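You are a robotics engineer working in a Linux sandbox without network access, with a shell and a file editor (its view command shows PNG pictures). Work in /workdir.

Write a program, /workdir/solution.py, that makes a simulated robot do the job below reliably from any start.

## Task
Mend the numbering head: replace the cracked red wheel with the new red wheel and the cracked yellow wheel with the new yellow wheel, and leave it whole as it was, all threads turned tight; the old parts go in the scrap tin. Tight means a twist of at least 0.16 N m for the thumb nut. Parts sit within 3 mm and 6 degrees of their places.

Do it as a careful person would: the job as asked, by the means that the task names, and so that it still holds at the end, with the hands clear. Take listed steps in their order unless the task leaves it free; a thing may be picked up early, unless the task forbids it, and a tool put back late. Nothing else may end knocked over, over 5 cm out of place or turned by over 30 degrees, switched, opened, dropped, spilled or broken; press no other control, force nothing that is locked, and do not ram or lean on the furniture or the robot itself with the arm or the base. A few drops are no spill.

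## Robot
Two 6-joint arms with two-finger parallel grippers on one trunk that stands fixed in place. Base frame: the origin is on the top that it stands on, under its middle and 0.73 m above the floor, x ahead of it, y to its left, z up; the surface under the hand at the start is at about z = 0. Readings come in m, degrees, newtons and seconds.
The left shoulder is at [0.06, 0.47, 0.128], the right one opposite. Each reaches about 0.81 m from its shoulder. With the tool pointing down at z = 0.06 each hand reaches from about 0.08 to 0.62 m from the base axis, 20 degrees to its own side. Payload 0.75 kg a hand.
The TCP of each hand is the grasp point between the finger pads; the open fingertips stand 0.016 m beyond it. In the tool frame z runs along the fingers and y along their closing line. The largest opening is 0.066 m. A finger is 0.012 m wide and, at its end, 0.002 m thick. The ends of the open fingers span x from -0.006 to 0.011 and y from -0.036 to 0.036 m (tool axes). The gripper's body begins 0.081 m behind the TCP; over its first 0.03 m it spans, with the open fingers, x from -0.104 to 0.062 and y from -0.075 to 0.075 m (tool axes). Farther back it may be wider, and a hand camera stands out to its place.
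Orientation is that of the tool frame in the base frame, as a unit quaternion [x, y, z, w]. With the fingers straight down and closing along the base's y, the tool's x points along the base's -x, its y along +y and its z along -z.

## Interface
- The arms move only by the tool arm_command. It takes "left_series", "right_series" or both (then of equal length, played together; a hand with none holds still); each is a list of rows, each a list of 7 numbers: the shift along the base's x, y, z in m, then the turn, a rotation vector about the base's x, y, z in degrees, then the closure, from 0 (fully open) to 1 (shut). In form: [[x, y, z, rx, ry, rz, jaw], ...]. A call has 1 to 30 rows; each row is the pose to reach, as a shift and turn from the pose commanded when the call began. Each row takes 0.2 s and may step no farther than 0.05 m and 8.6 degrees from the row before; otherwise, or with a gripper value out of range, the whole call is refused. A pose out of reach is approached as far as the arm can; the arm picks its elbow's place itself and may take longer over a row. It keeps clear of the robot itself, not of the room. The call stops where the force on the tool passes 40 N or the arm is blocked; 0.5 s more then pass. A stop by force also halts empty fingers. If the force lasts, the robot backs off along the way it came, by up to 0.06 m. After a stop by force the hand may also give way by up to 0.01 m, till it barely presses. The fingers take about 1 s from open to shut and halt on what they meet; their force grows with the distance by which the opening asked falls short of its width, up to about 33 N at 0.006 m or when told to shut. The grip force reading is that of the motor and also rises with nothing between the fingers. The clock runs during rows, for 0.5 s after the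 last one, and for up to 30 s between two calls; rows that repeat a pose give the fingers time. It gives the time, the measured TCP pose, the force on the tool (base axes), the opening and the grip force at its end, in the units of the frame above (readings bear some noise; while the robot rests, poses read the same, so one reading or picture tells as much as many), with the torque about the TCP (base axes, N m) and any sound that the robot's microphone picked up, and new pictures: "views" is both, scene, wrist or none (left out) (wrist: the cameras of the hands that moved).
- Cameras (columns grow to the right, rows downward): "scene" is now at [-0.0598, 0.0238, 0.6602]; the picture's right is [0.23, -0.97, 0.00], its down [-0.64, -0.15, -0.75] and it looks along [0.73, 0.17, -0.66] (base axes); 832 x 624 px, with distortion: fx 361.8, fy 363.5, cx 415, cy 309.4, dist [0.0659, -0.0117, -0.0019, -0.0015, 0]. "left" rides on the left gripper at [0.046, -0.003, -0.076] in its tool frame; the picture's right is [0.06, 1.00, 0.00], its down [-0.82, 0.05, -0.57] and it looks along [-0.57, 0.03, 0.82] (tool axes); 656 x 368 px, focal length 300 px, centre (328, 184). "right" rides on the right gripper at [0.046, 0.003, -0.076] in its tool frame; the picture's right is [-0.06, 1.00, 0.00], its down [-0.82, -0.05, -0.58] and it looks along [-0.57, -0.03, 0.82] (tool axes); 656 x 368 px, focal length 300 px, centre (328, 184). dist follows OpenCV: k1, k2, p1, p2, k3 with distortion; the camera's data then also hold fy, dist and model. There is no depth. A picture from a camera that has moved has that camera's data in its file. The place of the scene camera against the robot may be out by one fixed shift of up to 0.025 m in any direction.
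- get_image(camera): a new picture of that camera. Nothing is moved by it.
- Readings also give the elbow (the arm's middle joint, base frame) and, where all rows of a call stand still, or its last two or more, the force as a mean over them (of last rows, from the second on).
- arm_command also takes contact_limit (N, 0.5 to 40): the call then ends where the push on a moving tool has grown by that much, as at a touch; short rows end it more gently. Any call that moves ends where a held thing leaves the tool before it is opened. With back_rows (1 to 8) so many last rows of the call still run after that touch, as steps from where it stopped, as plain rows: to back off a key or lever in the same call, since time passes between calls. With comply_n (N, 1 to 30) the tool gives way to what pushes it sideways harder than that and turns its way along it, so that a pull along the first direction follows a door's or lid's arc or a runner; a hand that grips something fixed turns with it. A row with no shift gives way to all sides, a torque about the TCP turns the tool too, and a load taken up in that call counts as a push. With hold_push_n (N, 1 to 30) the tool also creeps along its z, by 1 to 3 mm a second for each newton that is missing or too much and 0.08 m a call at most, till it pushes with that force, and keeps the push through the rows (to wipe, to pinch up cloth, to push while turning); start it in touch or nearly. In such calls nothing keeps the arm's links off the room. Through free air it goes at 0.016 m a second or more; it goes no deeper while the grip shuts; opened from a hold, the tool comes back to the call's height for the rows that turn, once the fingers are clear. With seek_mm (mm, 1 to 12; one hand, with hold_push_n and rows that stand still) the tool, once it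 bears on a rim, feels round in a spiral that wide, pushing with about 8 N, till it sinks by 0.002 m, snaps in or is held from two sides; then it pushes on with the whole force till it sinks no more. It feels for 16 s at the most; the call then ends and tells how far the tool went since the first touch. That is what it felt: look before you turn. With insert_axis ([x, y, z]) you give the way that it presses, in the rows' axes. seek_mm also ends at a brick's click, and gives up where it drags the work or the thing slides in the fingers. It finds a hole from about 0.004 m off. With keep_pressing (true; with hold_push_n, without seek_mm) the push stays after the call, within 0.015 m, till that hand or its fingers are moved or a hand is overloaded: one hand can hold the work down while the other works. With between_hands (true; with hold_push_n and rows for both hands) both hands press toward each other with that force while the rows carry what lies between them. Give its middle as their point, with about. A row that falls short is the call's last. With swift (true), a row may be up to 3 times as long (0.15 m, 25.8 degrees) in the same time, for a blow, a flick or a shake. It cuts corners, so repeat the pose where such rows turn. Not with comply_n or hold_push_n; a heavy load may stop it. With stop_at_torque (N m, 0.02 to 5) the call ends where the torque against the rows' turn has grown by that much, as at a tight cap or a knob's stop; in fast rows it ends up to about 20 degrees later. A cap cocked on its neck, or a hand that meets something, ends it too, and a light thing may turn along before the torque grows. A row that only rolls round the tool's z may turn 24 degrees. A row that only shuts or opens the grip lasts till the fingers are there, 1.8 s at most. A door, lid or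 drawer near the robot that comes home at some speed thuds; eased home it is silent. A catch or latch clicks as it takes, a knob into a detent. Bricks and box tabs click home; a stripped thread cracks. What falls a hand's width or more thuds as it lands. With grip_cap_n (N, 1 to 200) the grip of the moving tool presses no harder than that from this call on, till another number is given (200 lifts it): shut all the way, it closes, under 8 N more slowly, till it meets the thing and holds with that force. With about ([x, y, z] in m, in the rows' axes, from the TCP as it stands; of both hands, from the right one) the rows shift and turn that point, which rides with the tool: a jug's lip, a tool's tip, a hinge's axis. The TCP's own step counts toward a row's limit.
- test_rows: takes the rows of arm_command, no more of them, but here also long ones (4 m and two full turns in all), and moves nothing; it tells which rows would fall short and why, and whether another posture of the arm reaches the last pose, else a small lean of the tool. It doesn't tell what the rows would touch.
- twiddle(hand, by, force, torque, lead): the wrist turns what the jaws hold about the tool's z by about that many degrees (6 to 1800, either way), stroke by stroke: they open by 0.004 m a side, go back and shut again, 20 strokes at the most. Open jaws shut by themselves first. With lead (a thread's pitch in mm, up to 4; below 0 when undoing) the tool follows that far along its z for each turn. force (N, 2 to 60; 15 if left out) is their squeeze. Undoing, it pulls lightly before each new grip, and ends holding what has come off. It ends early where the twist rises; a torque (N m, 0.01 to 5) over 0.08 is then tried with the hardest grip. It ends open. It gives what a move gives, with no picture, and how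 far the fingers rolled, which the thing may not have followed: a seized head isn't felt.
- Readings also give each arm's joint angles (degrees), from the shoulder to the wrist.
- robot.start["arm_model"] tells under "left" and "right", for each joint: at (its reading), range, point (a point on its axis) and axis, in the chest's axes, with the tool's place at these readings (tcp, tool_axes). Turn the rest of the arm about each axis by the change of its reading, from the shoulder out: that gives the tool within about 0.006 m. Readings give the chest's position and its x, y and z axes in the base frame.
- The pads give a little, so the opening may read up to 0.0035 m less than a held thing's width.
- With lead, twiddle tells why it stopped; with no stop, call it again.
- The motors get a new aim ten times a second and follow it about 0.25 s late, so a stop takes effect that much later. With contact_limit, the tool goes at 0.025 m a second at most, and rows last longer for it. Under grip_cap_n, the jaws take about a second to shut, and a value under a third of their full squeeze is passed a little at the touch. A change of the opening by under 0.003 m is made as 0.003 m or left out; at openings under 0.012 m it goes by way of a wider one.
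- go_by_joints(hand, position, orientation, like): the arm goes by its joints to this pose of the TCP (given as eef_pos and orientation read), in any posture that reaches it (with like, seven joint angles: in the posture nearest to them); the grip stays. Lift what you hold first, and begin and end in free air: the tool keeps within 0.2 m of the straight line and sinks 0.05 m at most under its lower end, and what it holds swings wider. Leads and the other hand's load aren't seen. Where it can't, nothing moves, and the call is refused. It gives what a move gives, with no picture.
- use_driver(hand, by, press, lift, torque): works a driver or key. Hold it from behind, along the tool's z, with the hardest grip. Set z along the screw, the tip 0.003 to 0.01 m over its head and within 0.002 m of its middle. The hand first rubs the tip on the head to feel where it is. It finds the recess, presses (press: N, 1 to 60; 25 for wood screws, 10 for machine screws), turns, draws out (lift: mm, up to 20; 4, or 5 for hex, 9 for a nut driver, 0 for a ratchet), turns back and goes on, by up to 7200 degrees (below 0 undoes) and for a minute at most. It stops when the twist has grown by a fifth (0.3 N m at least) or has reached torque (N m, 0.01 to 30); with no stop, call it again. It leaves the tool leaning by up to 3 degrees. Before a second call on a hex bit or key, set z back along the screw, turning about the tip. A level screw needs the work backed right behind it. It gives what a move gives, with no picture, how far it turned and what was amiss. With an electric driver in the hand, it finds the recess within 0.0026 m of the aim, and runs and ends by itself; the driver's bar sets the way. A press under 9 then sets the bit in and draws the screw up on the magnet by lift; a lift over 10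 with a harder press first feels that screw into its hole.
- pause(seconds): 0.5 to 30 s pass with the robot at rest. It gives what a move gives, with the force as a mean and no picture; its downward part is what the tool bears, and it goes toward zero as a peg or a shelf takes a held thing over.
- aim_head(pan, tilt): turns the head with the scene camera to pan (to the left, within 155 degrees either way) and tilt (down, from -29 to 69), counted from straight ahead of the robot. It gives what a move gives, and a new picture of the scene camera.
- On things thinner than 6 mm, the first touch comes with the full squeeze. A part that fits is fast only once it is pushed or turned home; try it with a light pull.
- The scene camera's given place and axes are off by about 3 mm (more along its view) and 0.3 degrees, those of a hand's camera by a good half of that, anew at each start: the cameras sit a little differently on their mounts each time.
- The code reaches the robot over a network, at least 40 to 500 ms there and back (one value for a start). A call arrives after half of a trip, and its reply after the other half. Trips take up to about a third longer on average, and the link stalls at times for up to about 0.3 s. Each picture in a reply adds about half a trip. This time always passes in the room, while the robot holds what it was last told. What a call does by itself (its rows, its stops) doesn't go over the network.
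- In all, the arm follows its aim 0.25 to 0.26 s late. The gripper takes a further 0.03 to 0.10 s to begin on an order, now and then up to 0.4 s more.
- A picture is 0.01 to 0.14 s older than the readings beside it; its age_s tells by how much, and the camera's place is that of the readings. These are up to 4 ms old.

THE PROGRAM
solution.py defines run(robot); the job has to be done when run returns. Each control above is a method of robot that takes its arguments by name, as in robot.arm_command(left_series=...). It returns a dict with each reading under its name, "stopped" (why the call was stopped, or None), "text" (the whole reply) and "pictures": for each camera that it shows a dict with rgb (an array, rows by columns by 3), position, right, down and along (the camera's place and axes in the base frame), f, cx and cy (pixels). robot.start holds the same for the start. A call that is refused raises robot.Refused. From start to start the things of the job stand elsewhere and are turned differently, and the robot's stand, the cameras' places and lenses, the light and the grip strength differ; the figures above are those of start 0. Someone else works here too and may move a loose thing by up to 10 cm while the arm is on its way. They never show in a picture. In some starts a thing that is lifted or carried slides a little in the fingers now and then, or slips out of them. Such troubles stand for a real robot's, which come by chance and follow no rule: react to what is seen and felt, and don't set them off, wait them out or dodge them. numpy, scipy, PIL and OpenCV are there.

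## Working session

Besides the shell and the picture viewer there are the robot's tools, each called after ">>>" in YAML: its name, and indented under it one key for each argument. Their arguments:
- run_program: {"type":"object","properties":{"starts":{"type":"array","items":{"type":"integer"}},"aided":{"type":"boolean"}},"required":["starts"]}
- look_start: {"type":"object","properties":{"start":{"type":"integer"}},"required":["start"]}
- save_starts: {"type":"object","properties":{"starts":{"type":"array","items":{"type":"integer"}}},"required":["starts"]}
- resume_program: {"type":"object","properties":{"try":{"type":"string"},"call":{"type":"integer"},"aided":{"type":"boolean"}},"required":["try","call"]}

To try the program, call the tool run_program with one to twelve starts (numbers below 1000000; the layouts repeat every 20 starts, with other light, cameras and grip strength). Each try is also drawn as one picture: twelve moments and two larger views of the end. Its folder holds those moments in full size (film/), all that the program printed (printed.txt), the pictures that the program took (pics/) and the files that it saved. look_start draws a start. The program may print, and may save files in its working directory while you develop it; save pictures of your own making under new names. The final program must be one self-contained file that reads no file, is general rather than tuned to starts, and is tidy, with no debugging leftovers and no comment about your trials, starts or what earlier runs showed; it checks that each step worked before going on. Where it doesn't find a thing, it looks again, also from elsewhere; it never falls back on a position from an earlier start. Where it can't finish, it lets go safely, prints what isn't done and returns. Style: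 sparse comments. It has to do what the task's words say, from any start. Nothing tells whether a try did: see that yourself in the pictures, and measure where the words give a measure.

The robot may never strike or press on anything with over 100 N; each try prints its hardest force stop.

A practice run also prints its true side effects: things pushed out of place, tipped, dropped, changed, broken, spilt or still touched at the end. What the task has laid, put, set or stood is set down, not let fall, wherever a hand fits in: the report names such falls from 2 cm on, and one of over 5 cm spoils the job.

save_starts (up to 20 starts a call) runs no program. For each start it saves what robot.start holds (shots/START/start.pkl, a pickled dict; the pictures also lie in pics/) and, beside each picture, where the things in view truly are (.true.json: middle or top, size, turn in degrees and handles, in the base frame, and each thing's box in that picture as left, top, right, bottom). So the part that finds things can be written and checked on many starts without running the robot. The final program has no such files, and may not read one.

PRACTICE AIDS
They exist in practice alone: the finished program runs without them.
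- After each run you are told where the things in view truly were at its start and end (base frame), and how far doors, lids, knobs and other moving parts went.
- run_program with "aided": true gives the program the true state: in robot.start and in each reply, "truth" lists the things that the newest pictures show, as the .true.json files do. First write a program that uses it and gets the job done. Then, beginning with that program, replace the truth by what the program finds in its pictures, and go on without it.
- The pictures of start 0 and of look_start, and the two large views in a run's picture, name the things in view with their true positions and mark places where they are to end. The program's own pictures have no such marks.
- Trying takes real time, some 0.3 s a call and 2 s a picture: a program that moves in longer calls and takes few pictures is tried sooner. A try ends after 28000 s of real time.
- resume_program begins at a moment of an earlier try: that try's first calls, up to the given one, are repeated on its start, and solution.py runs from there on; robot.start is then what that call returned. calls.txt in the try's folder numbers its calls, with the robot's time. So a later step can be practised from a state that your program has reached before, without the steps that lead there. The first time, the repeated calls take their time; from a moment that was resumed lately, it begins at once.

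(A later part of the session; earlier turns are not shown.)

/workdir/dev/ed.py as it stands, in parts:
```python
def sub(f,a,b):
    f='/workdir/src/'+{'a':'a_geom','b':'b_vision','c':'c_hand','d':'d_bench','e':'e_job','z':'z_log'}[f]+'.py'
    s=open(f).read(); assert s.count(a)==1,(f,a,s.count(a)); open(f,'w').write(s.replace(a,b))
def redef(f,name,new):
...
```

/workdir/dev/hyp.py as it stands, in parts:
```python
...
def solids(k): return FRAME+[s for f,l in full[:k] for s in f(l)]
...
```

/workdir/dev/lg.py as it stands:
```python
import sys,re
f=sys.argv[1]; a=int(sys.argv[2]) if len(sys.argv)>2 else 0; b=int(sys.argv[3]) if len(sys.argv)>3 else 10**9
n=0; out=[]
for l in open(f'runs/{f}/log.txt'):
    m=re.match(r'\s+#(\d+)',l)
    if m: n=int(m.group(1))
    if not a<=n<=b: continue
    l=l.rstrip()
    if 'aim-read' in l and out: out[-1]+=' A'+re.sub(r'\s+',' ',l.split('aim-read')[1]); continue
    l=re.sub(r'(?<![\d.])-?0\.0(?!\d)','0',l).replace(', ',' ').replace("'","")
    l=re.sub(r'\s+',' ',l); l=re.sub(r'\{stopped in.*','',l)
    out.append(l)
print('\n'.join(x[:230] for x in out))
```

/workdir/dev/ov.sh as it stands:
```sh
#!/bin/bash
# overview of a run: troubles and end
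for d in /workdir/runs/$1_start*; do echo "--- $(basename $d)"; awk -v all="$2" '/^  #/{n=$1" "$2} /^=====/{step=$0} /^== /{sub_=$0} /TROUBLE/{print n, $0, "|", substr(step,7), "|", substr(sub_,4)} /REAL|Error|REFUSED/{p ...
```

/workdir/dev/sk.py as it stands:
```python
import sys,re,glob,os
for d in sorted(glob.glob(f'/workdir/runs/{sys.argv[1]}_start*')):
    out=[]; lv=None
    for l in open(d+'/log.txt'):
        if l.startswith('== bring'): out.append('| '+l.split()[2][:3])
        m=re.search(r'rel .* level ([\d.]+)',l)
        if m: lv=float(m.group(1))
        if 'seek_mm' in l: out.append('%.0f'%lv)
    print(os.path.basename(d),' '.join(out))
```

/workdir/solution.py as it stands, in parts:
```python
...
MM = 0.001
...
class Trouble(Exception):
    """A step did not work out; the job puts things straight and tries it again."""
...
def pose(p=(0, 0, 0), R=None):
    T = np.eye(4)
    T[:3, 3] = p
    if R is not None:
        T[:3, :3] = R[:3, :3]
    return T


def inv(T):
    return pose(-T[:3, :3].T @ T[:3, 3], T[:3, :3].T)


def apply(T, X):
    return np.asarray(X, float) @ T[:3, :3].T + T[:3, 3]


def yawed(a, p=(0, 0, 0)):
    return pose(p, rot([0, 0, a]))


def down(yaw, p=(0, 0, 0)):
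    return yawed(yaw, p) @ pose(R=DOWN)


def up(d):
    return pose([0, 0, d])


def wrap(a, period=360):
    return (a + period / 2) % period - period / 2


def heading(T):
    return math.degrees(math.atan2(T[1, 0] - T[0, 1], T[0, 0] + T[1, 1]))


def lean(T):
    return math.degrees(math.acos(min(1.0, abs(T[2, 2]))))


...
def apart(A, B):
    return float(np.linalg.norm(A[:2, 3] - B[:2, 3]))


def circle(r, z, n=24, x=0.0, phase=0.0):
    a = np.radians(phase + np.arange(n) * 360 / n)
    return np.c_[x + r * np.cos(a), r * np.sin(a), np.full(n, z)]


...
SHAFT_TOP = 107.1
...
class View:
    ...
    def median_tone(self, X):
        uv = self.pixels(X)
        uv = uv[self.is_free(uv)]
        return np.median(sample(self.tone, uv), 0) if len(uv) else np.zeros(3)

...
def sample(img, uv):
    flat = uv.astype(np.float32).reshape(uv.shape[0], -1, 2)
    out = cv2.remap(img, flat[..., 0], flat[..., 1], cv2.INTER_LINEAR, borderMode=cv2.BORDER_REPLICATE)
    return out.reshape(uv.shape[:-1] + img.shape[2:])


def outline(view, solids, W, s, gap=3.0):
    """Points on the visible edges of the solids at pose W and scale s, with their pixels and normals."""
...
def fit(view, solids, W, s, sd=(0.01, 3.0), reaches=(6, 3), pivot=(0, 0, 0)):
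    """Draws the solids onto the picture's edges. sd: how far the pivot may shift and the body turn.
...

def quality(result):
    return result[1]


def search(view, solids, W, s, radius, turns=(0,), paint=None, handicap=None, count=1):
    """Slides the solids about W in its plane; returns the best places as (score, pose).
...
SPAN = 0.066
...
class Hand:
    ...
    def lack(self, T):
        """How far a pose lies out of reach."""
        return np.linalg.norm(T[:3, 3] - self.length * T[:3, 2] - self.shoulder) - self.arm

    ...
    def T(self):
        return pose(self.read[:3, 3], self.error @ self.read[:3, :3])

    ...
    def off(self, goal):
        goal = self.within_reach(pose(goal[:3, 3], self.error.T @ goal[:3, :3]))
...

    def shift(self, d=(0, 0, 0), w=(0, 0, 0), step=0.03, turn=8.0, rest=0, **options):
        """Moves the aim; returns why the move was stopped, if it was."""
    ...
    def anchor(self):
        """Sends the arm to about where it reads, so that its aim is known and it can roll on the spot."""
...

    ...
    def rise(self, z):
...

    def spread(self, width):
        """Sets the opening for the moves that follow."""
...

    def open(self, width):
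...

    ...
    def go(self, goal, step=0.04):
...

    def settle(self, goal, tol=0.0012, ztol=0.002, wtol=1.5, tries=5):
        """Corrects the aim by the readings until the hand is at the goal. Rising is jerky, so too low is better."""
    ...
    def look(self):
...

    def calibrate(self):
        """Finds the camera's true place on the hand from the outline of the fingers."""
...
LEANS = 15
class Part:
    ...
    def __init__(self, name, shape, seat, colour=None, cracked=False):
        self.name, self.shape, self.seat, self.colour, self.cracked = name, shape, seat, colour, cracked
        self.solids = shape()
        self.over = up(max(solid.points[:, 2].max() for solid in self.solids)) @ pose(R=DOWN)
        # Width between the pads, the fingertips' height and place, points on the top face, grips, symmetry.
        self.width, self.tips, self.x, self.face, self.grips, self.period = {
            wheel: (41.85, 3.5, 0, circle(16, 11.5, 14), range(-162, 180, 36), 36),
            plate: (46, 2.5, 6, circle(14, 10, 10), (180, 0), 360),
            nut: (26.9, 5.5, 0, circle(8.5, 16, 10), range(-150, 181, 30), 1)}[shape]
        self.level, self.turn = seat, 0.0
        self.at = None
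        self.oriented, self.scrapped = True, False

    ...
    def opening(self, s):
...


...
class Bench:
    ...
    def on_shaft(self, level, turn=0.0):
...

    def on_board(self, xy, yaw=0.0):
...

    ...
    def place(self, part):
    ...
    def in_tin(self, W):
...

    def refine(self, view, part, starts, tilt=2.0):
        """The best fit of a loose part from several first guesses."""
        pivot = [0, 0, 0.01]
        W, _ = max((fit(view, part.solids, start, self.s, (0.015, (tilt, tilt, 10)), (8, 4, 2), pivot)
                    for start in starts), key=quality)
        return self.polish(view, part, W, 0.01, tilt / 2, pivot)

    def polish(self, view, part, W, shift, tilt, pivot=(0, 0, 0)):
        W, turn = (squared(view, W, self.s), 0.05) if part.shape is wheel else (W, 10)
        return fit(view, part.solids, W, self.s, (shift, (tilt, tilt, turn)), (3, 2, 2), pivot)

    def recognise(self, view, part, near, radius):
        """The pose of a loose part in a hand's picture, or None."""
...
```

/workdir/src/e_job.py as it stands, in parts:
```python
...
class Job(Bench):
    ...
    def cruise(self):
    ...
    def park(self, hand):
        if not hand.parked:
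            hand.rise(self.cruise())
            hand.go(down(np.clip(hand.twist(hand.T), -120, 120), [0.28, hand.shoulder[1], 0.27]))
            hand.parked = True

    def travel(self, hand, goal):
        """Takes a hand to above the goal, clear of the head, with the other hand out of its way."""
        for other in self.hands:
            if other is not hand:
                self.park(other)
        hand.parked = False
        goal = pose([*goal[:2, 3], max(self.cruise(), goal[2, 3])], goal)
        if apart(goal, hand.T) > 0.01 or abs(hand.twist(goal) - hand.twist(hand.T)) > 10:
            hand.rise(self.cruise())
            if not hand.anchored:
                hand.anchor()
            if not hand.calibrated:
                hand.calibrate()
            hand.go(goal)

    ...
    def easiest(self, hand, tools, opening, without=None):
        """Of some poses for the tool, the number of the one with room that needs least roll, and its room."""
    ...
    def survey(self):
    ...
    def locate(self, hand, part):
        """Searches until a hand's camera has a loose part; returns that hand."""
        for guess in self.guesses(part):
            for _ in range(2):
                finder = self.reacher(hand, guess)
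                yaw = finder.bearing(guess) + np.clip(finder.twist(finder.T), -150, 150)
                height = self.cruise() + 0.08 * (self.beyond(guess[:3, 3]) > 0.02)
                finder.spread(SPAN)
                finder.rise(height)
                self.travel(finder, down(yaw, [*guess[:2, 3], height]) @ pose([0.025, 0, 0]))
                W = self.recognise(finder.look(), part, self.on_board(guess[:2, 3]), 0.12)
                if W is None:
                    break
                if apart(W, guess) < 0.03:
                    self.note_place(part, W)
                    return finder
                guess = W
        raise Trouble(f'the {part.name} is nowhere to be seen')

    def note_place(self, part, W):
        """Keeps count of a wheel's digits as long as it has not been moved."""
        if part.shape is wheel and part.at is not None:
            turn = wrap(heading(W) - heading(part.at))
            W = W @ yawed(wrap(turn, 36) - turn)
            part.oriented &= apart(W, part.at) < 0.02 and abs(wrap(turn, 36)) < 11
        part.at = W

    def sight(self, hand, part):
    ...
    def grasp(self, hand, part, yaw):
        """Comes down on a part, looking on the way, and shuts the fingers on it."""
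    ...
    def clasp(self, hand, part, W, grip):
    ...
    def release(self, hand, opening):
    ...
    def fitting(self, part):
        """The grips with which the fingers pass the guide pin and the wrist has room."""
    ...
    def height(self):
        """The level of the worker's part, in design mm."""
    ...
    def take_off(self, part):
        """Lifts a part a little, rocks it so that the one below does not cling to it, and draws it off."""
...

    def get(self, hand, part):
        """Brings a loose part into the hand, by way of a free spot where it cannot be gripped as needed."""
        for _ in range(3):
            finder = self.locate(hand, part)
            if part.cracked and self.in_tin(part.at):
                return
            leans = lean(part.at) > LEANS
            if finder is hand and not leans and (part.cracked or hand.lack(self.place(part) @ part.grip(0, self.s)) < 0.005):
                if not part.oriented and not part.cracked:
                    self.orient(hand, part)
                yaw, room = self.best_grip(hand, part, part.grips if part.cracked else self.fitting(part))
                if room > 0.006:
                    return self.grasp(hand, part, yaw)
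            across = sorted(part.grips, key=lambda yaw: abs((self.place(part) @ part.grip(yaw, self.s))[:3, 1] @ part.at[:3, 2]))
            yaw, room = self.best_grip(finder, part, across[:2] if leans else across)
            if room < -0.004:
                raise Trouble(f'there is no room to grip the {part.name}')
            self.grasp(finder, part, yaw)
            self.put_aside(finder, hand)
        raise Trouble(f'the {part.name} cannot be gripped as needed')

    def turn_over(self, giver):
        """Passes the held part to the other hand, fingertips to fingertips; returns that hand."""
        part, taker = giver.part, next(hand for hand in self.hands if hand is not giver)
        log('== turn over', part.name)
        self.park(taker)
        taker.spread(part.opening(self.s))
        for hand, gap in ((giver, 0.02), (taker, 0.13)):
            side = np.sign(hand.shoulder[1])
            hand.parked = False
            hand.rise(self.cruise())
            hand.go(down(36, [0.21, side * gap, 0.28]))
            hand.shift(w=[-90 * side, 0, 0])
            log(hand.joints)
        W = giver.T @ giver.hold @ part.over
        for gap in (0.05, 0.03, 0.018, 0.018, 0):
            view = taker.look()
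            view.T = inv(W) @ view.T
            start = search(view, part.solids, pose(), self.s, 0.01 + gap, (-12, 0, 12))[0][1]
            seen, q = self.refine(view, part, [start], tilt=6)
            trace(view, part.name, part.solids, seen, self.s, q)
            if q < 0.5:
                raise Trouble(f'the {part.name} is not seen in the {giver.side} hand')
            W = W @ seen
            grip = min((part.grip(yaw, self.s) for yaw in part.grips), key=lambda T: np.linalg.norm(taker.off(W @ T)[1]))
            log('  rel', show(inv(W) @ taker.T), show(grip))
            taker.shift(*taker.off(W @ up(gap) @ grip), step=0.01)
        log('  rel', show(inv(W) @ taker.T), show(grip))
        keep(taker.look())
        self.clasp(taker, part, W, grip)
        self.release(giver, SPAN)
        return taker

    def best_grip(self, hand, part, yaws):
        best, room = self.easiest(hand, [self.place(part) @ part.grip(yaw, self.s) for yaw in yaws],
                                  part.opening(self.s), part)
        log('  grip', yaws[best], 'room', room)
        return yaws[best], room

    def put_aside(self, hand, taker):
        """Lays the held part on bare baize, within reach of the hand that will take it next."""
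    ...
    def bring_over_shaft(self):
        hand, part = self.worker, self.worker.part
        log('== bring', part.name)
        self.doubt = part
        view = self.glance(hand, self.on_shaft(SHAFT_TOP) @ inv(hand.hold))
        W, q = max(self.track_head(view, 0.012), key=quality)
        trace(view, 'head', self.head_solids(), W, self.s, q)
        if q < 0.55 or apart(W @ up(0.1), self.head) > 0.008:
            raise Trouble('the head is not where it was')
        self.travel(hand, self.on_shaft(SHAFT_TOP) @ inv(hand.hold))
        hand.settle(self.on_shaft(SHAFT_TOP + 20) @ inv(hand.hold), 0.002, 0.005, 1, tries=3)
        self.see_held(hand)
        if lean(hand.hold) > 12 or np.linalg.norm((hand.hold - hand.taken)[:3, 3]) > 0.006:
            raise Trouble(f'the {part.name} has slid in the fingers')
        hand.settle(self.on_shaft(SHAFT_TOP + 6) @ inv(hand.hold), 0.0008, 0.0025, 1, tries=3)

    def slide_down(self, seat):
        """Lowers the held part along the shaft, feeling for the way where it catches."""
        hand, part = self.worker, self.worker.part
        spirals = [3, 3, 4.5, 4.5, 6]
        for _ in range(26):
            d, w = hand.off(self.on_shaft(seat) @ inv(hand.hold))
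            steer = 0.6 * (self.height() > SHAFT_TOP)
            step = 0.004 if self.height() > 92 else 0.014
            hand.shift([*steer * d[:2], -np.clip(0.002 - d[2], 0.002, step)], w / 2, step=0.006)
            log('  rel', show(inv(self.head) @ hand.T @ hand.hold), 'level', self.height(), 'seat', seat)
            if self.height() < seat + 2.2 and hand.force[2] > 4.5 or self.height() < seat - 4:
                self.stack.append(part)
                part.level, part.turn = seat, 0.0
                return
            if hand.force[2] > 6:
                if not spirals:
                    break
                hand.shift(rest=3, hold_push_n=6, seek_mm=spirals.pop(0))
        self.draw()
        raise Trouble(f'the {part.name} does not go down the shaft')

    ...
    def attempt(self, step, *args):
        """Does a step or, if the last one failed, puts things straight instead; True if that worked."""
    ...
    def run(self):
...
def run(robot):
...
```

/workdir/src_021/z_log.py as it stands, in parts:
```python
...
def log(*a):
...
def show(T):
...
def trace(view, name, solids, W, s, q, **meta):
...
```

```bash
cd /workdir && grep -n "turn over" runs/028_start46/log.txt; dev/ov.sh 028 all; python dev/lg.py 028_start46 0 400 | awk '/turn over/{c++} c==1' | head -48 | cut -c1-200
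```

```text
64:== turn over red wheel
222:== turn over yellow wheel
370:== turn over yellow wheel
709:== turn over thumb nut
--- 028_start46
#19 27 == grasp red wheel left 162
#30 37 == turn over red wheel
#50 63 == put aside red wheel
#81 109 == grasp yellow wheel left 18
#87 114 TROUBLE the yellow wheel is not where it was |  | grasp yellow wheel left 18
#96 122 == grasp yellow wheel left 18
#105 130 == turn over yellow wheel
#124 155 == put aside yellow wheel
#153 203 TROUBLE the yellow wheel is not where it was |  | put aside yellow wheel
#167 223 == grasp yellow wheel left 162
#177 232 == turn over yellow wheel
#198 257 == put aside yellow wheel
#218 286 == grasp thumb nut left -111.011
#235 307 == grasp thumb nut left -110.677
#247 324 == grasp thumb nut left -110.598
#260 340 == grasp thumb nut left -110.663
#273 358 == grasp thumb nut left -110.561
#290 378 == grasp thumb nut left -110.488
#306 398 == grasp thumb nut left -110.205
#322 417 == turn over thumb nut
#342 441 == put aside thumb nut
#365 476 REAL 776.826 CPU 18.885 13:07:16
== turn over red wheel
 #31 38 L (6r [0 0 155.0 0 0 0]) > p [363.4 329.5 172.3] z [-2.5 -4.0] y-144.9 F [0.4 -0.4 -0.7] T-0.07 w38.8/26 A [ 3.04 0.1 13.11] [-0.73 -1.95 0.28]
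 #32 41 L (8r [0 0 0 1.5 15.0 180.2]) > p [363.4 329.9 174.8] z [-2.2 -4.0] y35.3 F [0.9 0 0.1] T0.01 w38.8/26 A [ 3.04 -0.3 10.61] [-0.78 -1.68 0.89]
 #33 43 L (10r [-153.4 -309.9 105.2 -0.6 -1.4 0.7]) > p [213.4 22.5 281.3] z [0.1 -3.9] y36.6 F [-1.4 3.0 -3.1] T-0.02 w38.8/26 A [-0.36 -2.8 9.31] [-1.37 -0.83 0.22]
 #34 46 L (12r [0 0 0 -90.0 0 0]) > p [210.5 18.5 285.4] z [0.4 -57.2] y37.3 F [0 -0.3 1.2] T-0.01 w38.8/26 A [2.54 1.2 5.21] [-1.27 -0.05 0.55]
[59.4 -3.8 0 126.1 136.2 46.3 -17.3]
 #35 48 R (5r [0 0 0 0 0 98.7]) > p [278.0 -470.0 275.8] z [-1.3 1.5] y35.2 F [-0.9 0 -2.0] T0.01 w58.0/0 A [ 2. -0.1 -5.8] [-1.5 -1.33 0.53]
 #36 50 R (9r [-68.0 340.0 4.2 -1.5 -1.3 0.8]) > p [211.8 -135.3 278.5] z [0.4 -1.1] y36.8 F [-1.6 -0.9 -1.5] T0.01 w58.0/0 A [ 0.2 5.2 -4.3] [-0.4 -0.99 -0.3 ]
 #37 53 R (12r [0 0 0 90.0 0 0]) > p [210.0 -129.3 282.9] z [0.5 57.3] y36.2 F [-0.2 1.0 0.4] T-0.02 w58.0/0 A [ 2. -0.8 -8.7] [-0.38 0.21 -0.81]
[43.6 -22.6 0 140.7 113.3 51.5 -72.6]
 see 38 red wheel q0.58 [-4.9 -17.0 8.0 -2.8 -4.1 -2.0]
 rel [14.5 22.1 133.2 -2.8 -3.4 89.7] [0 0 19.5 0 0 90.0]
 #39 55 R (7r [-20.8 65.7 -3.2 -0.2 -0.4 -4.4]) > p [191.1 -68.6 271.6] z [5.6 57.0] y30.7 F [0.2 -2.2 -0.2] T0.07 w58.0/0 A [ 0.11 4.19 -0.57] [ 0.04 -0.62 -0.14]
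 see 40 red wheel q0.60 [-0.3 1.0 -2.2 2.6 -3.7 0.3]
 rel [4.8 0.8 76.8 3.3 -3.5 88.9] [0 0 19.5 0 0 90.0]
 #41 57 R (3r [-0.6 27.3 4.8 4.7 -1.6 -0.8]) > p [191.5 -40.8 275.5] z [6.6 56.9] y30.9 F [-0.2 -2.5 0.5] T0.01 w58.0/0 A [-0.84 3.67 0.33] [ 0.43 -0.53 0.06]
 see 42 red wheel q0.60 [0.7 0.1 0.5 -3.5 -0.4 0.1]
 rel [3.5 0.3 48.3 -3.1 -0.4 90.0] [0 0 19.5 0 0 90.0]
 #43 58 R (2r [-0.7 11.1 2.7 -2.1 0.4 -2.2]) > p [190.3 -29.3 278.4] z [8.4 56.7] y29.1 F [-0.5 -2.7 -0.5] T0.04 w58.0/0 A [-0.35 3.22 0.13] [-0.11 -0.46 -0.37]
 see 44 red wheel q0.61 [-0.3 -0.8 0.9 1.1 0.6 -0.3]
 rel [-0.9 0 36.2 0.4 0.6 90.3] [0 0 19.5 0 0 90.0]
 #45 59 R (1r [0.3 -1.3 -0.7 0 0.3 0.7]) > p [186.8 -28.4 277.6] z [7.4 56.8] y30.3 F [-1.2 -1.6 0.5] T-0.01 w58.0/0 A [3.48 0.99 0.19] [ 0.05 -0.04 -0.59]
 see 46 red wheel q0.61 [0.3 0.2 -0.3 -1.4 0.3 -0.1]
 rel [-1.8 -3.7 36.1 -1.5 0 90.5] [0 0 19.5 0 0 90.0]
 #47 60 R (2r [6.4 15.9 0.7 -1.1 0.7 -0.9]) > p [197.9 -15.1 278.0] z [8.7 56.6] y28.4 F [-0.3 -2.3 -1.4] T0.03 w58.0/0 A [-1.25 3.55 0.53] [ 0.07 -0.02 -0.11]
 rel [3.3 3.8 21.3 0.3 0.4 90.0] [0 0 19.5 0 0 90.0]
 #49 62 R (2r [0 0 0 0 0 0]) > p [197.4 -13.5 280.2] z [8.9 56.6] y28.3 F [-0.7 -3.0 -0.2] T0.26 w38.8/26 {grip_cap_n: 28} A [-0.75 1.95 -1.67] [-0.08 0.04 0.09]
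 taken [-4.8 0 -19.8 0.6 0 -90.0]
 #50 63 L (1r [0 0 0 0 0 0]) > p [213.9 19.4 284.2] z [1.0 -57.1] y38.3 F [0.4 0.6 0.8] T-0.01 w65.7/0 A [-0.86 0.3 6.41] [-0.96 -0.43 -0.05]
== put aside red wheel
 #51 67 L (14r [66.1 450.5 -14.2 81.3 59.7 46.6]) > p [275.7 467.5 270.2] z [-3.9 -3.4] y105.0 F [-1.2 -0.6 -1.7] T0.05 w65.7/0 A [3.44 2.7 6.21] [ 0.38 -0.92 -0.05]
 #52 68 R go_by_joints > p [197.5 -13.6 274.1] z [8.9 56.6] y28.0 F [-0.9 -0.4 -0.6] T0.04 w38.8/26
mount right [ 0.95 1.13 -4.94] 0.544
 #54 71 R (12r [104.9 -49.8 -99.9 -87.3 12.2 1.6]) > p [299.1 -64.2 179.1] z [-0.7 0.9] y30.9 F [-0.8 -3.6 1.0] T-0.01 w38.8/26 A [3.22 0.95 9.18] [ 0.85 -0.93 -0.62]
 held [-4.6 -0.2 -16.5 0.6 0 -89.4] loose q0.63 [-4.6 -0.1 -16.6 0.3 -0.4 -89.4]
 see 55 held red wheel q0.62 [295.0 -66.5 162.6 1.2 -0.6 -58.6]
 bare 55 0 1.0
mount right [-0.07 0.05 0.17] 0.591
 #57 74 R (3r [-41.7 78.8 -4.9 -0.9 -0.7 -0.9]) > p [261.8 12.5 173.6] z [0.2 -0.7] y29.5 F [-2.6 -3.4 0.5] T0.02 w38.8/26 A [-1.17 3.04 9.75] [ 1.51 -0.78 -0.13]
 #58 75 R (5r [-3.7 1.8 -102.3 0.6 0.2 0.4]) > p [261.1 14.6 75.1] z [0.4 0.6] y29.4 F [1.1 -0.3 0.6] T0.00 w38.8/26 A [-4.19 2.71 5.98] [ 0.82 -0.36 0.36]
 #59 76 R (2r [-3.1 0 -35.3 -0.5 0.4 0.5]) > p [255.7 15.2 40.6] z [0.2 0.2] y29.9 F [0.2 1.0 1.4] T0.00 w38.8/26 A [-1.92 2.1 5.18] [ 0.74 -0.23 0.36]
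 #60 78 R (8r [0 0 -30.0 0 0 0]) > p [255.6 14.8 25.5] z [0.2 0.3] y29.9 F [1.1 0.7 4.4] T0.01 w38.8/26 {contact_limit: 5} stopped in row 7 (right hand): the force on the tool changed by as much as wa
 down -0.445 [251.7 12.4 8.9 0.4 0 -59.5]
 #61 79 R (1r [0 0 0 0 0 0]) > p [255.6 14.8 25.5] z [0.2 0.3] y29.9 F [0.5 0.6 0.9] T0.00 w54.7/0 A [0. 0. 0.] [ 0.63 -0.26 0.36]
 #62 80 R (2r [0 0 48.0 0 0 0]) > p [254.8 13.6 60.1] z [-0.3 -1.0] y29.9 F [0.1 -1.2 -1.2] T-0.03 w54.7/0 A [ 0.8 1.2 13.4] [ 1.95 -0.73 0.36]
 #63 82 R (5r [0 0 122.1 0 0 0]) > p [256.6 18.7 197.9] z [0.2 0.4] y30.0 F [-1.6 -3.6 -2.5] T-0.02 w54.7/0 A [-1. -3.9 -2.32] [ 0.49 -0.18 0.25]
 #64 85 R (13r [23.4 -488.8 72.1 -0.2 0.5 -68.1]) > p [280.8 -467.6 273.4] z [-0.4 -0.1] y-38.1 F [0.1 -0.6 -1.0] T-0.04 w54.7/0 A [-1.8 -6.4 -5.72] [ 0.13 -0.92 0.25]
 #65 88 L (13r [-43.5 -470.7 -96.0 -2.6 -9.0 -66.1]) > p [230.5 3.1 168.8] z [0.9 -3.7] y39.0 F [-0.5 2.5 -1.3] T0.03 w65.7/0 A [ 5.12 -3.56 11.59] [-1.46 -0.94 -0.48]
```

```bash
cd /workdir && dev/ov.sh 021 | cut -c1-150; python dev/sk.py 021 | tail -40
```

```text
--- 021_start40
#248 374 TROUBLE the cracked red wheel is not where it was | scrap the cracked red wheel | grasp cracked red wheel right 18
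#557 838 REAL 1845.246 CPU 21.685 11:40:53
--- 021_start41
#539 825 REAL 1989.399 CPU 20.928 11:42:27
--- 021_start43
#461 670 TROUBLE the thumb nut slipped from the fingers | tighten the thumb nut | bring thumb nut
#590 887 REAL 2171.665 CPU 22.07 11:45:26
--- 021_start44
#524 636 REAL 1586.983 CPU 20.48 11:34:31
--- 021_start45
#460 567 TROUBLE something is in the way of the left hand | put on the end plate | grasp end plate left 0
#631 796 REAL 2047.997 CPU 24.31 11:42:15
--- 021_start46
#530 642 REAL 1615.157 CPU 21.094 11:36:09
--- 021_start48
#128 169 TROUBLE the thumb nut slipped from the fingers | take off the thumb nut | put aside thumb nut
#534 681 REAL 1862.14 CPU 20.803 11:39:06
--- 021_start49
#227 294 TROUBLE the cracked yellow wheel slipped from the fingers | scrap the cracked yellow wheel | scrap cracked yellow wheel
#476 599 TROUBLE the end plate slipped from the fingers | put on the end plate | bring end plate
#674 881 REAL 2264.33 CPU 26.712 11:48:11
--- 021_start51
#613 805 REAL 2191.912 CPU 21.867 11:45:34
--- 021_start56
#570 673 REAL 1768.051 CPU 21.137 11:39:51
--- 021_start57
#119 166 TROUBLE the fingers missed the thumb nut | take off the thumb nut | grasp thumb nut left -123.201
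#625 849 REAL 2107.151 CPU 22.766 11:45:12
--- 021_start58
#289 387 TROUBLE the red wheel is not where it was | put on the red wheel | grasp red wheel left -18
#335 510 TROUBLE the red wheel does not go down the shaft | put on the red wheel | bring red wheel
#597 866 REAL 2140.172 CPU 24.298 11:43:26
021_start40 | red 107 | blu 96 | yel 97 | end | thu 107
021_start41 | red 106 | blu 96 | yel 96 | end | thu 107
021_start43 | red 96 | blu | yel 108 97 | end 105 | thu | thu 105
021_start44 | red 107 | blu 106 95 | yel | end 96 | thu
021_start45 | red 106 94 | blu 107 96 | yel 97 | end 97 | thu
021_start46 | red 106 95 | blu 107 96 | yel 95 | end | thu
021_start48 | red 95 | blu 96 | yel 96 | end 106 95 | thu
021_start49 | red 106 95 | blu 108 97 | yel 85 | end | end | thu 107 105
021_start51 | red 106 94 | blu 107 | yel 97 85 | end | thu 105
021_start56 | red 95 | blu 96 | yel | end 95 | thu
021_start57 | red 108 96 | blu 96 | yel 96 | end | thu 105
021_start58 | red 105 105 105 105 104 | red 104 | blu | yel 95 | end 96 | thu
```

```bash
cd /workdir && python dev/lg.py 021_start58 308 337 | cut -c1-260; python dev/lg.py 021_start45 450 461 | cut -c1-200; python dev/lg.py 021_start57 110 120 | cut -c1-200
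```

```text
 #308 407 L (2r [0 0 0 0 0 0]) > p [377.5 105.6 32.9] z [1.7 -1.1] y26.0 F [0.2 0 0.7] T0.01 w39.8/26 {grip_cap_n: 28} A [ 0.43 2.34 -5.73] [-2.49 0.94 -0.39]
 taken [-0.9 0 -18.9 -0.1 0 18.0]
== bring red wheel
 #309 409 L (6r [0 0 155.2 0 0 0]) > p [378.0 105.9 174.2] z [0.4 0.4] y26.3 F [0.1 -0.2 -0.7] T-0.03 w39.8/26 A [-0.07 2.04 8.2 ] [-4.07 -0.38 -0.7 ]
 #310 411 L (6r [0 0 0 1.6 -8.1 -127.6]) > p [376.2 103.0 177.8] z [-0.2 -4.0] y-101.9 F [1.1 -0.8 -0.9] T0.00 w39.8/26 A [1.73 4.94 4.6 ] [ 0.34 -0.92 -0.35]
 #311 413 L (5r [-159.9 -72.5 2.3 2.8 -2.0 0.4]) > p [217.3 35.0 184.6] z [2.9 -1.0] y-102.0 F [-0.9 1.5 -2.5] T-0.03 w39.8/26 A [0.74 0.44 0.14] [0.17 0.14 0.05]
 held [-1.1 -0.1 -20.0 -0.2 0 17.3] loose q0.77 [-1.0 0 -20.1 -0.6 -0.1 17.3]
 see 312 held red wheel q0.76 [218.0 36.4 164.6 -1.6 -0.7 -84.7]
 see 312 head q0.65 [304.7 18.5 16.1 -0.2 -0.6 -84.3]
 #313 414 L (3r [87.2 -22.8 -4.5 -0.7 1.6 1.1]) > p [304.1 12.1 184.1] z [1.4 -2.2] y-100.2 F [-2.1 3.4 -1.2] T0.06 w39.8/26 A [ 1.17 0.57 -3.83] [ 0.7 0.25 -0.64]
 #314 415 L (1r [0.4 0.1 -24.9 0.6 -0.1 -0.6]) > p [305.2 10.3 160.1] z [1.4 -2.2] y-100.9 F [0.3 -1.1 0.6] T0.01 w39.8/26 A [ 0.44 2.48 -4.7 ] [ 1.32 0.13 -0.56]
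 #315 416 L (1r [-0.6 1.6 -2.2 0.6 -0.1 0]) > p [305.4 11.2 158.3] z [1.4 -1.9] y-101.0 F [0.2 -1.4 0.6] T0.01 w39.8/26 A [-0.33 3.22 -5.08] [ 1.62 0.04 -0.5 ]
 held [-1.0 0 -20.3 -0.1 0 17.8] loose q0.71 [-1.0 0 -20.3 0.1 -0.5 18.0]
 see 316 held red wheel q0.71 [305.5 12.1 138.0 0.1 0.3 -83.2]
 #317 418 L (1r [-0.7 1.0 -12.9 0.3 -0.1 -0.3]) > p [305.0 12.5 145.0] z [1.4 -1.5] y-101.1 F [-0.1 -0.4 0.3] T0.03 w39.8/26 A [-0.67 2.91 -4.66] [ 1.5 -0.07 -0.64]
 #318 418 L (1r [-0.3 -0.1 -4.0 0 -0.1 -0.1]) > p [305.0 12.4 140.7] z [1.4 -1.5] y-101.1 F [1.3 -1.4 -0.3] T0.02 w39.8/26 A [-0.94 2.93 -4.36] [ 1.47 -0.14 -0.74]
 rel [0 0.4 105.2 0.1 0.1 0.2] level 108.916 seat 44.0
 #319 419 L (1r [-0.3 0 -4.0 0 -0.1 -0.1]) > p [306.8 13.2 136.9] z [1.9 -1.2] y-101.2 F [0.5 0.7 3.8] T0.00 w39.8/26 A [-3.02 2.11 -4.56] [ 1.16 0.32 -0.77]
 rel [-0.7 2.5 101.4 0.3 -0.4 0.1] level 104.989 seat 44.0
 #320 420 L (1r [0 0 -4.0 -0.2 0.2 -0.1]) > p [306.7 13.2 136.9] z [2.0 -1.6] y-101.3 F [-0.3 0.2 9.5] T0.01 w39.8/26 A [-2.92 2.11 -8.56] [ 1.33 0.63 -0.75]
 rel [-0.6 2.4 101.4 -0.1 -0.5 0] level 104.983 seat 44.0
 #321 437 L (4r [0 0 0 0 0 0]) > p [304.0 16.5 136.9] z [2.0 -2.2] y-102.2 F [-0.2 0.3 6.9] T0.04 w39.8/26 {hold_push_n: 6 seek_mm: 3} {the left tool went since the first touch: [-0.0027 0.0032 -0.0002]} A [-0.22 -1.19 -8.56] [1.9
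 #322 438 L (1r [0 0 -4.0 0.3 0.3 0.4]) > p [303.4 17.3 136.8] z [1.9 -2.0] y-101.4 F [0.7 0.5 4.6] T-0.01 w39.8/26 A [ 0.38 -1.99 -12.46] [ 2. 0.8 -0.15]
 rel [-4.9 -0.4 101.3 -0.4 -0.4 -0.1] level 104.872 seat 44.0
 #323 439 L (1r [0 0 -4.0 0.2 0.2 0.1]) > p [303.4 17.3 136.7] z [1.9 -2.0] y-101.4 F [-0.1 2.3 11.2] T-0.03 w39.8/26 A [ 0.38 -1.99 -16.36] [ 2.2 1. -0.09]
 rel [-4.9 -0.4 101.2 -0.4 -0.4 -0.1] level 104.769 seat 44.0
 #324 456 L (4r [0 0 0 0 0 0]) > p [300.1 19.8 136.6] z [1.2 -1.1] y-101.4 F [0.1 0.4 7.0] T0.03 w39.8/25 {hold_push_n: 6 seek_mm: 3} {the left tool went since the first touch: [-0.0032 0.0027 -0.0001]} A [ 3.68 -4.49 -16.26] [ 1.
 #325 457 L (1r [0 0 -4.0 -0.2 -0.2 0]) > p [301.6 18.0 136.6] z [1.5 -1.7] y-101.7 F [-1.3 0.8 4.9] T0.05 w39.8/26 A [ 2.18 -2.69 -20.26] [1.67 0.46 0.17]
 rel [-5.9 -2.3 101.1 -0.1 0 -0.4] level 104.669 seat 44.0
 #326 458 L (1r [0 0 -4.0 0.1 0 0.2]) > p [301.8 17.8 136.6] z [1.7 -2.0] y-101.8 F [-1.0 0.3 12.6] T0.03 w39.8/26 A [ 1.98 -2.49 -24.26] [2.05 0.61 0.43]
 rel [-5.5 -2.1 101.1 -0.5 -0.1 -0.4] level 104.663 seat 44.0
 #327 471 L (4r [0 0 0 0 0 0]) > p [310.5 23.4 136.4] z [1.5 -1.6] y-101.3 F [-0.3 0 6.9] T0.01 w39.8/26 {hold_push_n: 6 seek_mm: 4.5} {the left tool went since the first touch: [0.0084 0.0055 0]} A [ -6.72 -8.09 -24.06] [ 1.63 0.
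 #328 472 L (1r [0 0 -4.0 0 0 0]) > p [311.1 22.0 136.7] z [1.6 -1.9] y-101.3 F [-2.5 2.8 6.9] T-0.01 w39.8/26 A [ -7.32 -6.69 -28.36] [ 2. 0.49 -0.07]
 rel [-8.7 7.6 101.2 -0.4 0 0] level 104.768 seat 44.0
 #329 489 L (4r [0 0 0 0 0 0]) > p [299.3 17.4 136.2] z [2.0 -1.6] y-100.6 F [-0.2 1.0 7.2] T0.00 w39.6/26 {hold_push_n: 6 seek_mm: 4.5} {the left tool went since the first touch: [-0.0118 -0.0043 -0.0003]} A [ 4.48 -2.09 -27.86] 
 #330 490 L (1r [0 0 -4.0 0 0.2 -0.4]) > p [299.2 17.6 136.2] z [1.9 -2.0] y-101.1 F [3.1 -1.2 9.4] T0.01 w39.6/26 A [ 4.58 -2.29 -31.86] [ 2.07 1.03 -0.62]
 rel [-5.7 -4.6 100.7 -0.4 -0.4 0.2] level 104.252 seat 44.0
 #331 506 L (4r [0 0 0 0 0 0]) > p [283.7 11.3 136.5] z [2.1 -1.7] y-100.7 F [0.4 0.7 7.0] T-0.05 w39.6/26 {hold_push_n: 6 seek_mm: 6} {the left tool went since the first touch: [-0.0153 -0.0062 0]} A [ 20.08 4.01 -32.16] [ 1.76 1
 #332 507 L (1r [0 0 -4.0 0 0.3 -0.3]) > p [283.3 11.6 136.5] z [2.2 -2.1] y-101.0 F [4.6 -2.4 9.8] T0.01 w39.6/26 A [ 20.48 3.71 -36.16] [ 2.19 1.58 -1.09]
 rel [-1.4 -21.0 101.0 -0.5 -0.7 0.4] level 104.563 seat 44.0
 #333 508 L (1r [0 0 8.0 0 0 0]) > p [274.9 13.5 135.3] z [0.8 -1.0] y-101.3 F [-1.7 3.1 0.4] T0.01 w39.6/26 A [ 28.88 1.81 -26.96] [ 1.07 0.23 -0.78]
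 #334 509 L (1r [2.8 -0.6 8.0 0 0 0]) > p [275.5 12.8 141.6] z [0.7 -0.8] y-101.4 F [-1.8 3.0 -1.9] T0.04 w39.6/26 A [ 31.08 1.87 -25.26] [ 0.89 0.09 -0.62]
 #335 510 L (1r [2.6 -0.4 8.0 0 0 0]) > p [275.8 11.6 149.4] z [0.6 -0.7] y-101.7 F [-1.0 2.3 -1.4] T0.01 w39.6/26 A [ 33.38 2.67 -25.06] [ 0.8 0.01 -0.37]
TROUBLE the red wheel does not go down the shaft
===== put on the red wheel
 #336 511 L (2r [0 0 0 0 0 0]) > p [276.3 11.4 150.5] z [0.7 -0.8] y-101.7 F [-1.6 3.4 -1.2] T0.00 w39.6/25 A [ 32.88 2.87 -26.16] [ 0.89 0.09 -0.37]
== put aside red wheel
 #337 512 L (2r [0 0 37.6 0 0 0]) > p [276.9 9.8 187.2] z [0.7 -0.8] y-101.7 F [-2.4 3.8 -0.6] T0.02 w39.6/26 A [ 32.28 4.47 -25.22] [ 0.89 0.09 -0.37]
 #451 560 L (4r [5.3 -28.7 -10.2 0.5 1.2 24.3]) > p [312.1 272.5 174.4] z [1.2 -1.9] y-60.2 F [-1.3 1.4 -1.3] T-0.01 w62.9/0 A [ 0.77 -1.89 -2.84] [-0.34 0.36 0.13]
 #452 561 L (4r [2.4 -5.1 -94.0 -0.4 0.2 0.2]) > p [318.4 263.3 86.8] z [1.9 -2.4] y-60.1 F [0.6 -0.3 1.7] T0.02 w62.9/0 A [-3.11 2.19 -9.2 ] [-0.14 1.27 0.24]
 see 453 end plate q0.83 [311.2 271.4 7.1 0.4 -0.7 -59.7]
 #454 562 L (2r [-3.6 2.5 -41.0 0.1 0.8 0.3]) > p [312.1 264.7 46.4] z [1.0 -2.7] y-59.5 F [1.0 0 1.6] T0.02 w62.9/0 A [-0.4 3.26 -9.84] [ 0.22 1.14 -0.04]
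 see 455 end plate q0.79 [312.6 271.1 4.3 -1.7 1.3 -59.5]
 #456 563 L (1r [2.8 1.2 -21.5 0.3 0 0]) > p [314.3 265.0 23.6] z [1.2 -2.5] y-59.5 F [0.6 -0.4 1.5] T0.01 w62.9/0 A [ 0.22 4.2 -8.56] [ 0.4 1.4 -0.03]
 #457 564 L (1r [0.9 1.0 0 0.2 0.2 0]) > p [314.2 265.2 22.6] z [1.0 -2.6] y-60.0 F [0.9 -0.9 3.9] T-0.04 w62.9/0 A [ 1.27 4.98 -7.56] [0.64 1.47 0.49]
 #458 565 L (1r [1.0 0.8 0 0.2 0.1 0.4]) > p [313.7 266.9 22.4] z [0.8 -2.0] y-59.8 F [-0.7 -0.2 4.4] T-0.03 w62.9/0 A [ 2.8 4.09 -7.36] [0.34 1.32 0.78]
 #459 566 L (1r [1.5 -0.6 0 -0.2 -0.1 0.3]) > p [313.7 267.0 22.4] z [0.8 -1.9] y-59.8 F [-2.3 -0.4 5.9] T-0.02 w62.9/0 A [ 4.26 3.36 -7.36] [-0.04 1.17 1.09]
 #460 567 L (1r [1.5 -0.7 0 -0.3 -0.2 0.3]) > p [314.1 267.0 22.7] z [0.5 -2.3] y-59.1 F [-4.4 1.6 10.5] T0.03 w62.6/0 A [ 5.32 2.64 -7.66] [0.01 0.78 0.63]
TROUBLE something is in the way of the left hand
===== put on the end plate
 #461 568 L (1r [0 0 0 0 0 0]) > p [314.1 267.0 22.7] z [0.4 -2.3] y-59.1 F [-4.9 1.3 9.6] T0.05 w62.6/0 A [ 5.32 2.64 -7.66] [0.05 0.63 0.64]
 #110 158 L (1r [0 0 -6.1 -0.7 -0.4 -1.0]) > p [325.5 63.6 169.5] z [3.3 1.6] y146.2 F [1.3 -2.9 1.2] T0.04 w39.1/0 A [-5.04 -1.61 44.82] [-1.98 -1.18 -0.28]
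 see 111 head q0.80 [323.9 64.1 7.0 0.1 0.3 -90.2]
 head [324.1 64.8 7.0 0 0 -90.2] skew [-3.56 0.86 0.04]
 see 111 thumb nut q0.81 [324.6 64.3 106.4 0.1 -0.2 -80.6]
 on shaft thumb nut 103.758 -0.378 0.663
 #112 159 L (1r [-1.2 1.0 -22.5 -0.4 -0.2 -0.1]) > p [324.2 64.8 147.5] z [3.4 1.5] y145.9 F [1.4 -2.6 0.7] T0.00 w39.1/0 A [-4.89 -1.78 44.37] [-2.17 -1.16 0.03]
 see 113 head q0.79 [323.6 65.0 8.7 0 0.1 -90.6]
 head [323.6 65.2 8.7 0 0 -90.6] skew [-3.49 0.91 0.04]
 see 113 thumb nut q0.82 [324.1 64.3 107.9 0 0 -101.0]
 on shaft thumb nut 103.624 -0.429 1.005
 #114 160 L (1r [-0.5 0.4 -16.3 -0.3 0 -0.1]) > p [324.0 63.9 133.8] z [3.7 0.7] y145.7 F [1.7 -2.5 0.9] T0.05 w39.1/0 A [-5.17 -0.5 41.79] [-1.65 -0.9 0.18]
 #115 161 L (1r [-0.3 1.1 -3.3 0.4 0.2 0.1]) > p [322.8 66.3 127.7] z [3.5 0.8] y145.6 F [1.3 -1.8 -0.7] T0.02 w39.1/0 A [-4.27 -1.76 44.63] [-1.43 -0.87 0.38]
 #116 162 L (1r [0.7 -0.9 0 0.3 0.1 0.2]) > p [322.1 67.7 128.2] z [3.3 1.4] y145.7 F [-0.5 0.5 -0.5] T-0.05 w39.1/0 A [-2.85 -4.05 44.13] [-1.71 -1.01 0.44]
 #117 163 L (1r [1.3 -2.1 0 -0.2 -0.1 0.1]) > p [323.0 66.3 131.4] z [3.6 1.1] y145.7 F [-0.5 2.0 -0.4] T-0.02 w39.1/0 A [-2.43 -4.74 40.93] [-1.59 -0.85 0.53]
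 #118 164 L (1r [0.5 -0.9 -1.0 0.1 0.1 0.1]) > p [323.1 65.7 132.4] z [3.5 1.0] y145.8 F [-1.8 1.4 -0.6] T-0.04 w39.1/0 A [-1.98 -5.04 38.89] [-1.41 -0.76 0.51]
 #119 166 L (2r [0 0 0 0 0 0]) > p [323.0 64.3 135.4] z [3.5 0.6] y145.9 F [-1.4 2.3 0.1] T0.00 w0/26 {grip_cap_n: 40} A [-1.88 -3.64 35.89] [-1.04 -0.75 0.41]
TROUBLE the fingers missed the thumb nut
===== take off the thumb nut
 #120 168 L (1r [0 0 0 0 0 0]) > p [324.8 63.8 135.6] z [4.0 0.5] y146.0 F [-0.3 0.7 0.5] T-0.05 w37.0/0 A [-3.68 -3.14 35.69] [-0.91 -0.32 0.27]
```

```bash
cd /workdir && cat > /tmp/e1.py <<'EOF'
exec(open('dev/ed.py').read())
sub('b', '''def quality(result):''', '''def agreement(view, solids, W, s):
    """How well the picture's edges run along the outline of the solids."""
    _, uv, n = outline(view, solids, W, s, 1.0)
    c, d = n.T
    return float((sample(view.grain, uv) * np.c_[c * c - d * d, 2 * c * d]).sum(1).mean())


def quality(result):''')
sub('d', "circle(8.5, 16, 10), range(-150, 181, 30), 1)", "circle(8.5, 16, 10), range(-162, 180, 36), 1)")
sub('d', "self.oriented, self.scrapped = True, False", "self.oriented, self.overturned, self.scrapped = True, False, False")
sub('d', '''    def refine(self, view, part, starts, tilt=2.0):''', '''    def lacks_hub(self, view, part, W):
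        """Whether a coloured wheel shows its plain underside."""
        hub, face = (view.median_tone(apply(W, ring * MM * self.s)) for ring in (circle(7.3, 13.6), part.face))
        return part.shape is wheel and part.colour is not None and np.hypot(*(hub - face)[1:]) < 0.13

    def shows_collar(self, view, part, W):
        """Whether the mouth of the nut's bore stands above its knurled body."""
        if part.shape is not nut:
            return False
        flush, raised = (agreement(view, part.solids[2:], W @ up(z), self.s) for z in (0, 0.0036))
        log('  collar', raised - flush)
        return raised > flush + 0.12

    def refine(self, view, part, starts, tilt=2.0):''')
sub('d', '''        return fit(view, part.solids, W, self.s, (shift, (tilt, tilt, turn)), (3, 2, 2), pivot)''',
'''        solids = part.solids[::2] if self.lacks_hub(view, part, W) else part.solids
        return fit(view, solids, W, self.s, (shift, (tilt, tilt, turn)), (3, 2, 2), pivot)''')
sub('e', '''    def travel(self, hand, goal):''', '''    def set_out(self, hand):
        hand.parked = False
        hand.rise(self.cruise())
        if not hand.anchored:
            hand.anchor()
        if not hand.calibrated and hand.part is None:
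            hand.calibrate()

    def travel(self, hand, goal):''')
sub('e', '''            hand.rise(self.cruise())
            if not hand.anchored:
                hand.anchor()
            if not hand.calibrated:
                hand.calibrate()
            hand.go(goal)''', '''            self.set_out(hand)
            hand.go(goal)''')
sub('e', '''                W = self.recognise(finder.look(), part, self.on_board(guess[:2, 3]), 0.12)''',
'''                view = finder.look()
                W = self.recognise(view, part, self.on_board(guess[:2, 3]), 0.12)''')
sub('e', '''                    self.note_place(part, W)
                    return finder''', '''                    self.note_place(part, W, self.lacks_hub(view, part, W))
                    return finder''')
sub('e', '''    def note_place(self, part, W):''', '''    def note_place(self, part, W, overturned):''')
sub('e', '''abs(wrap(turn, 36)) < 11
        part.at = W
''', '''abs(wrap(turn, 36)) < 11
        part.at, part.overturned = W, overturned and not part.cracked
''')
sub('e', '''        self.note_place(part, W)

    def orient''', '''        self.note_place(part, W, self.lacks_hub(view, part, W) or self.shows_collar(view, part, W))

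    def orient''')
redef('e', 'get', '''
    def get(self, hand, part):
        """Brings a loose part into the hand, by way of a free spot where it cannot be gripped as needed."""
        for _ in range(4):
            finder = self.locate(hand, part)
            if part.cracked and self.in_tin(part.at):
                return
            yaw = self.working_grip(hand, part) if finder is hand else None
            self.grasp(finder, part, self.any_grip(finder, part) if yaw is None else yaw)
            if part.overturned:
                finder = self.turn_over(finder)
            elif yaw is not None:
                return
            self.put_aside(finder, hand)
        raise Trouble(f'the {part.name} cannot be gripped as needed')

    def working_grip(self, hand, part):
        """A grip in which the part can go straight to its place, or None."""
        if lean(part.at) > LEANS or part.overturned:
            return None
        if not part.cracked:
            if hand.lack(self.place(part) @ part.grip(0, self.s)) > 0.005:
                return None
            if not part.oriented:
                self.orient(hand, part)
        yaw, room = self.best_grip(hand, part, part.grips if part.cracked else self.fitting(part))
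        return yaw if room > 0.006 else None

    def any_grip(self, hand, part):
        across = sorted(part.grips, key=lambda yaw: abs((self.place(part) @ part.grip(yaw, self.s))[:3, 1] @ part.at[:3, 2]))
        yaw, room = self.best_grip(hand, part, across[:2] if lean(part.at) > LEANS else across)
        if room < -0.004:
            raise Trouble(f'there is no room to grip the {part.name}')
        return yaw

    def best_grip(self, hand, part, yaws):
        best, room = self.easiest(hand, [self.place(part) @ part.grip(yaw, self.s) for yaw in yaws],
                                  part.opening(self.s), part)
        log('  grip', yaws[best], 'room', room)
        return yaws[best], room
'''.replace('def best_grip', 'def best_grip2'))
redef('e', 'best_grip', '')
sub('e', 'best_grip2', 'best_grip')
redef('e', 'turn_over', '''
    def turn_over(self, giver):
        """Passes the held part to the other hand, fingertips to fingertips; returns that hand."""
        part, taker = giver.part, next(hand for hand in self.hands if hand is not giver)
        log('== turn over', part.name)
        part.oriented = part.shape is not wheel
        taker.spread(SPAN)
        for hand, gap in ((giver, 0.02), (taker, 0.13)):
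            side = np.sign(hand.shoulder[1])
            self.set_out(hand)
            hand.go(down(36, [0.21, side * gap, 0.28]))
            hand.shift(w=[-90 * side, 0, 0])
        W = giver.T @ giver.hold @ part.over
        grip = min((part.grip(yaw, self.s) for yaw in part.grips), key=lambda T: np.linalg.norm(taker.off(W @ T)[1]))
        for gap in (0.05, 0.03, 0.018, 0):
            view = taker.look()
            view.T = inv(W) @ view.T
            start = search(view, part.solids, pose(), self.s, 0.01 + gap, (-12, 0, 12))[0][1]
            seen, q = self.refine(view, part, [start], tilt=6)
            trace(view, part.name, part.solids, seen, self.s, q)
            if q < 0.5:
                raise Trouble(f'the {part.name} is not seen in the {giver.side} hand')
            W = W @ seen @ yawed(wrap(heading(seen), part.period) - heading(seen))
            log('  rel', show(inv(W) @ taker.T), show(grip))
            taker.shift(*taker.off(W @ up(gap) @ grip), step=0.01)
        taker.settle(W @ grip, 0.002, 0.0015, 3)
        log('  rel', show(inv(W) @ taker.T), show(grip))
        self.clasp(taker, part, W, grip)
        self.release(giver, SPAN)
        return taker
''')
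sub('e', '''        hand.settle(self.on_shaft(SHAFT_TOP + 6) @ inv(hand.hold), 0.0008, 0.0025, 1, tries=3)

''', '''        self.hover()

    def hover(self):
        self.worker.settle(self.on_shaft(SHAFT_TOP + 6) @ inv(self.worker.hold), 0.0008, 0.0025, 1, tries=3)

''')
sub('e', '''                hand.shift(rest=3, hold_push_n=6, seek_mm=spirals.pop(0))
''', '''                caught = self.height()
                hand.shift(rest=3, hold_push_n=6, seek_mm=spirals.pop(0))
                if self.height() > max(caught - 1.5, SHAFT_TOP - 4) and apart(hand.T @ hand.hold, self.head) > 0.0035:
                    hand.rise(hand.T[2, 3] + 0.012)
                    self.hover()
''')
EOF
python /tmp/e1.py && cat > dev/x_flip.py <<'EOF'
def _run(robot):
    job = Job(robot)
    job.survey()
    def flip(part):
        hand = job.worker
        if part in job.stack: job.take_off(part)
        else: job.get(hand, part)
        job.put_aside(job.turn_over(hand), hand)
        done.append(part)
    done = []
    k = int(abs(robot.start['left_eef_pos'][0]) * 1e4) % 2
    for part in (job.red, job.yellow)[k], job.nut:
        for _ in range(5):
            if part not in done: job.attempt(flip, part)
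    job.run()
BUDGET = 16
EOF
cat src/[a-e]_*.py src/z_log.py dev/x_flip.py > solution.py && python -c "import ast;ast.parse(open('solution.py').read())" && grep -n "range(26)" src/e_job.py
```

```text
567:        for _ in range(26):
```

```bash
cd /workdir && sed -i 's/for _ in range(26):/for _ in range(36):/' src/e_job.py && cat src/[a-e]_*.py src/z_log.py dev/x_flip.py > solution.py && cp -r src src_029
```

```text
(no output)
```

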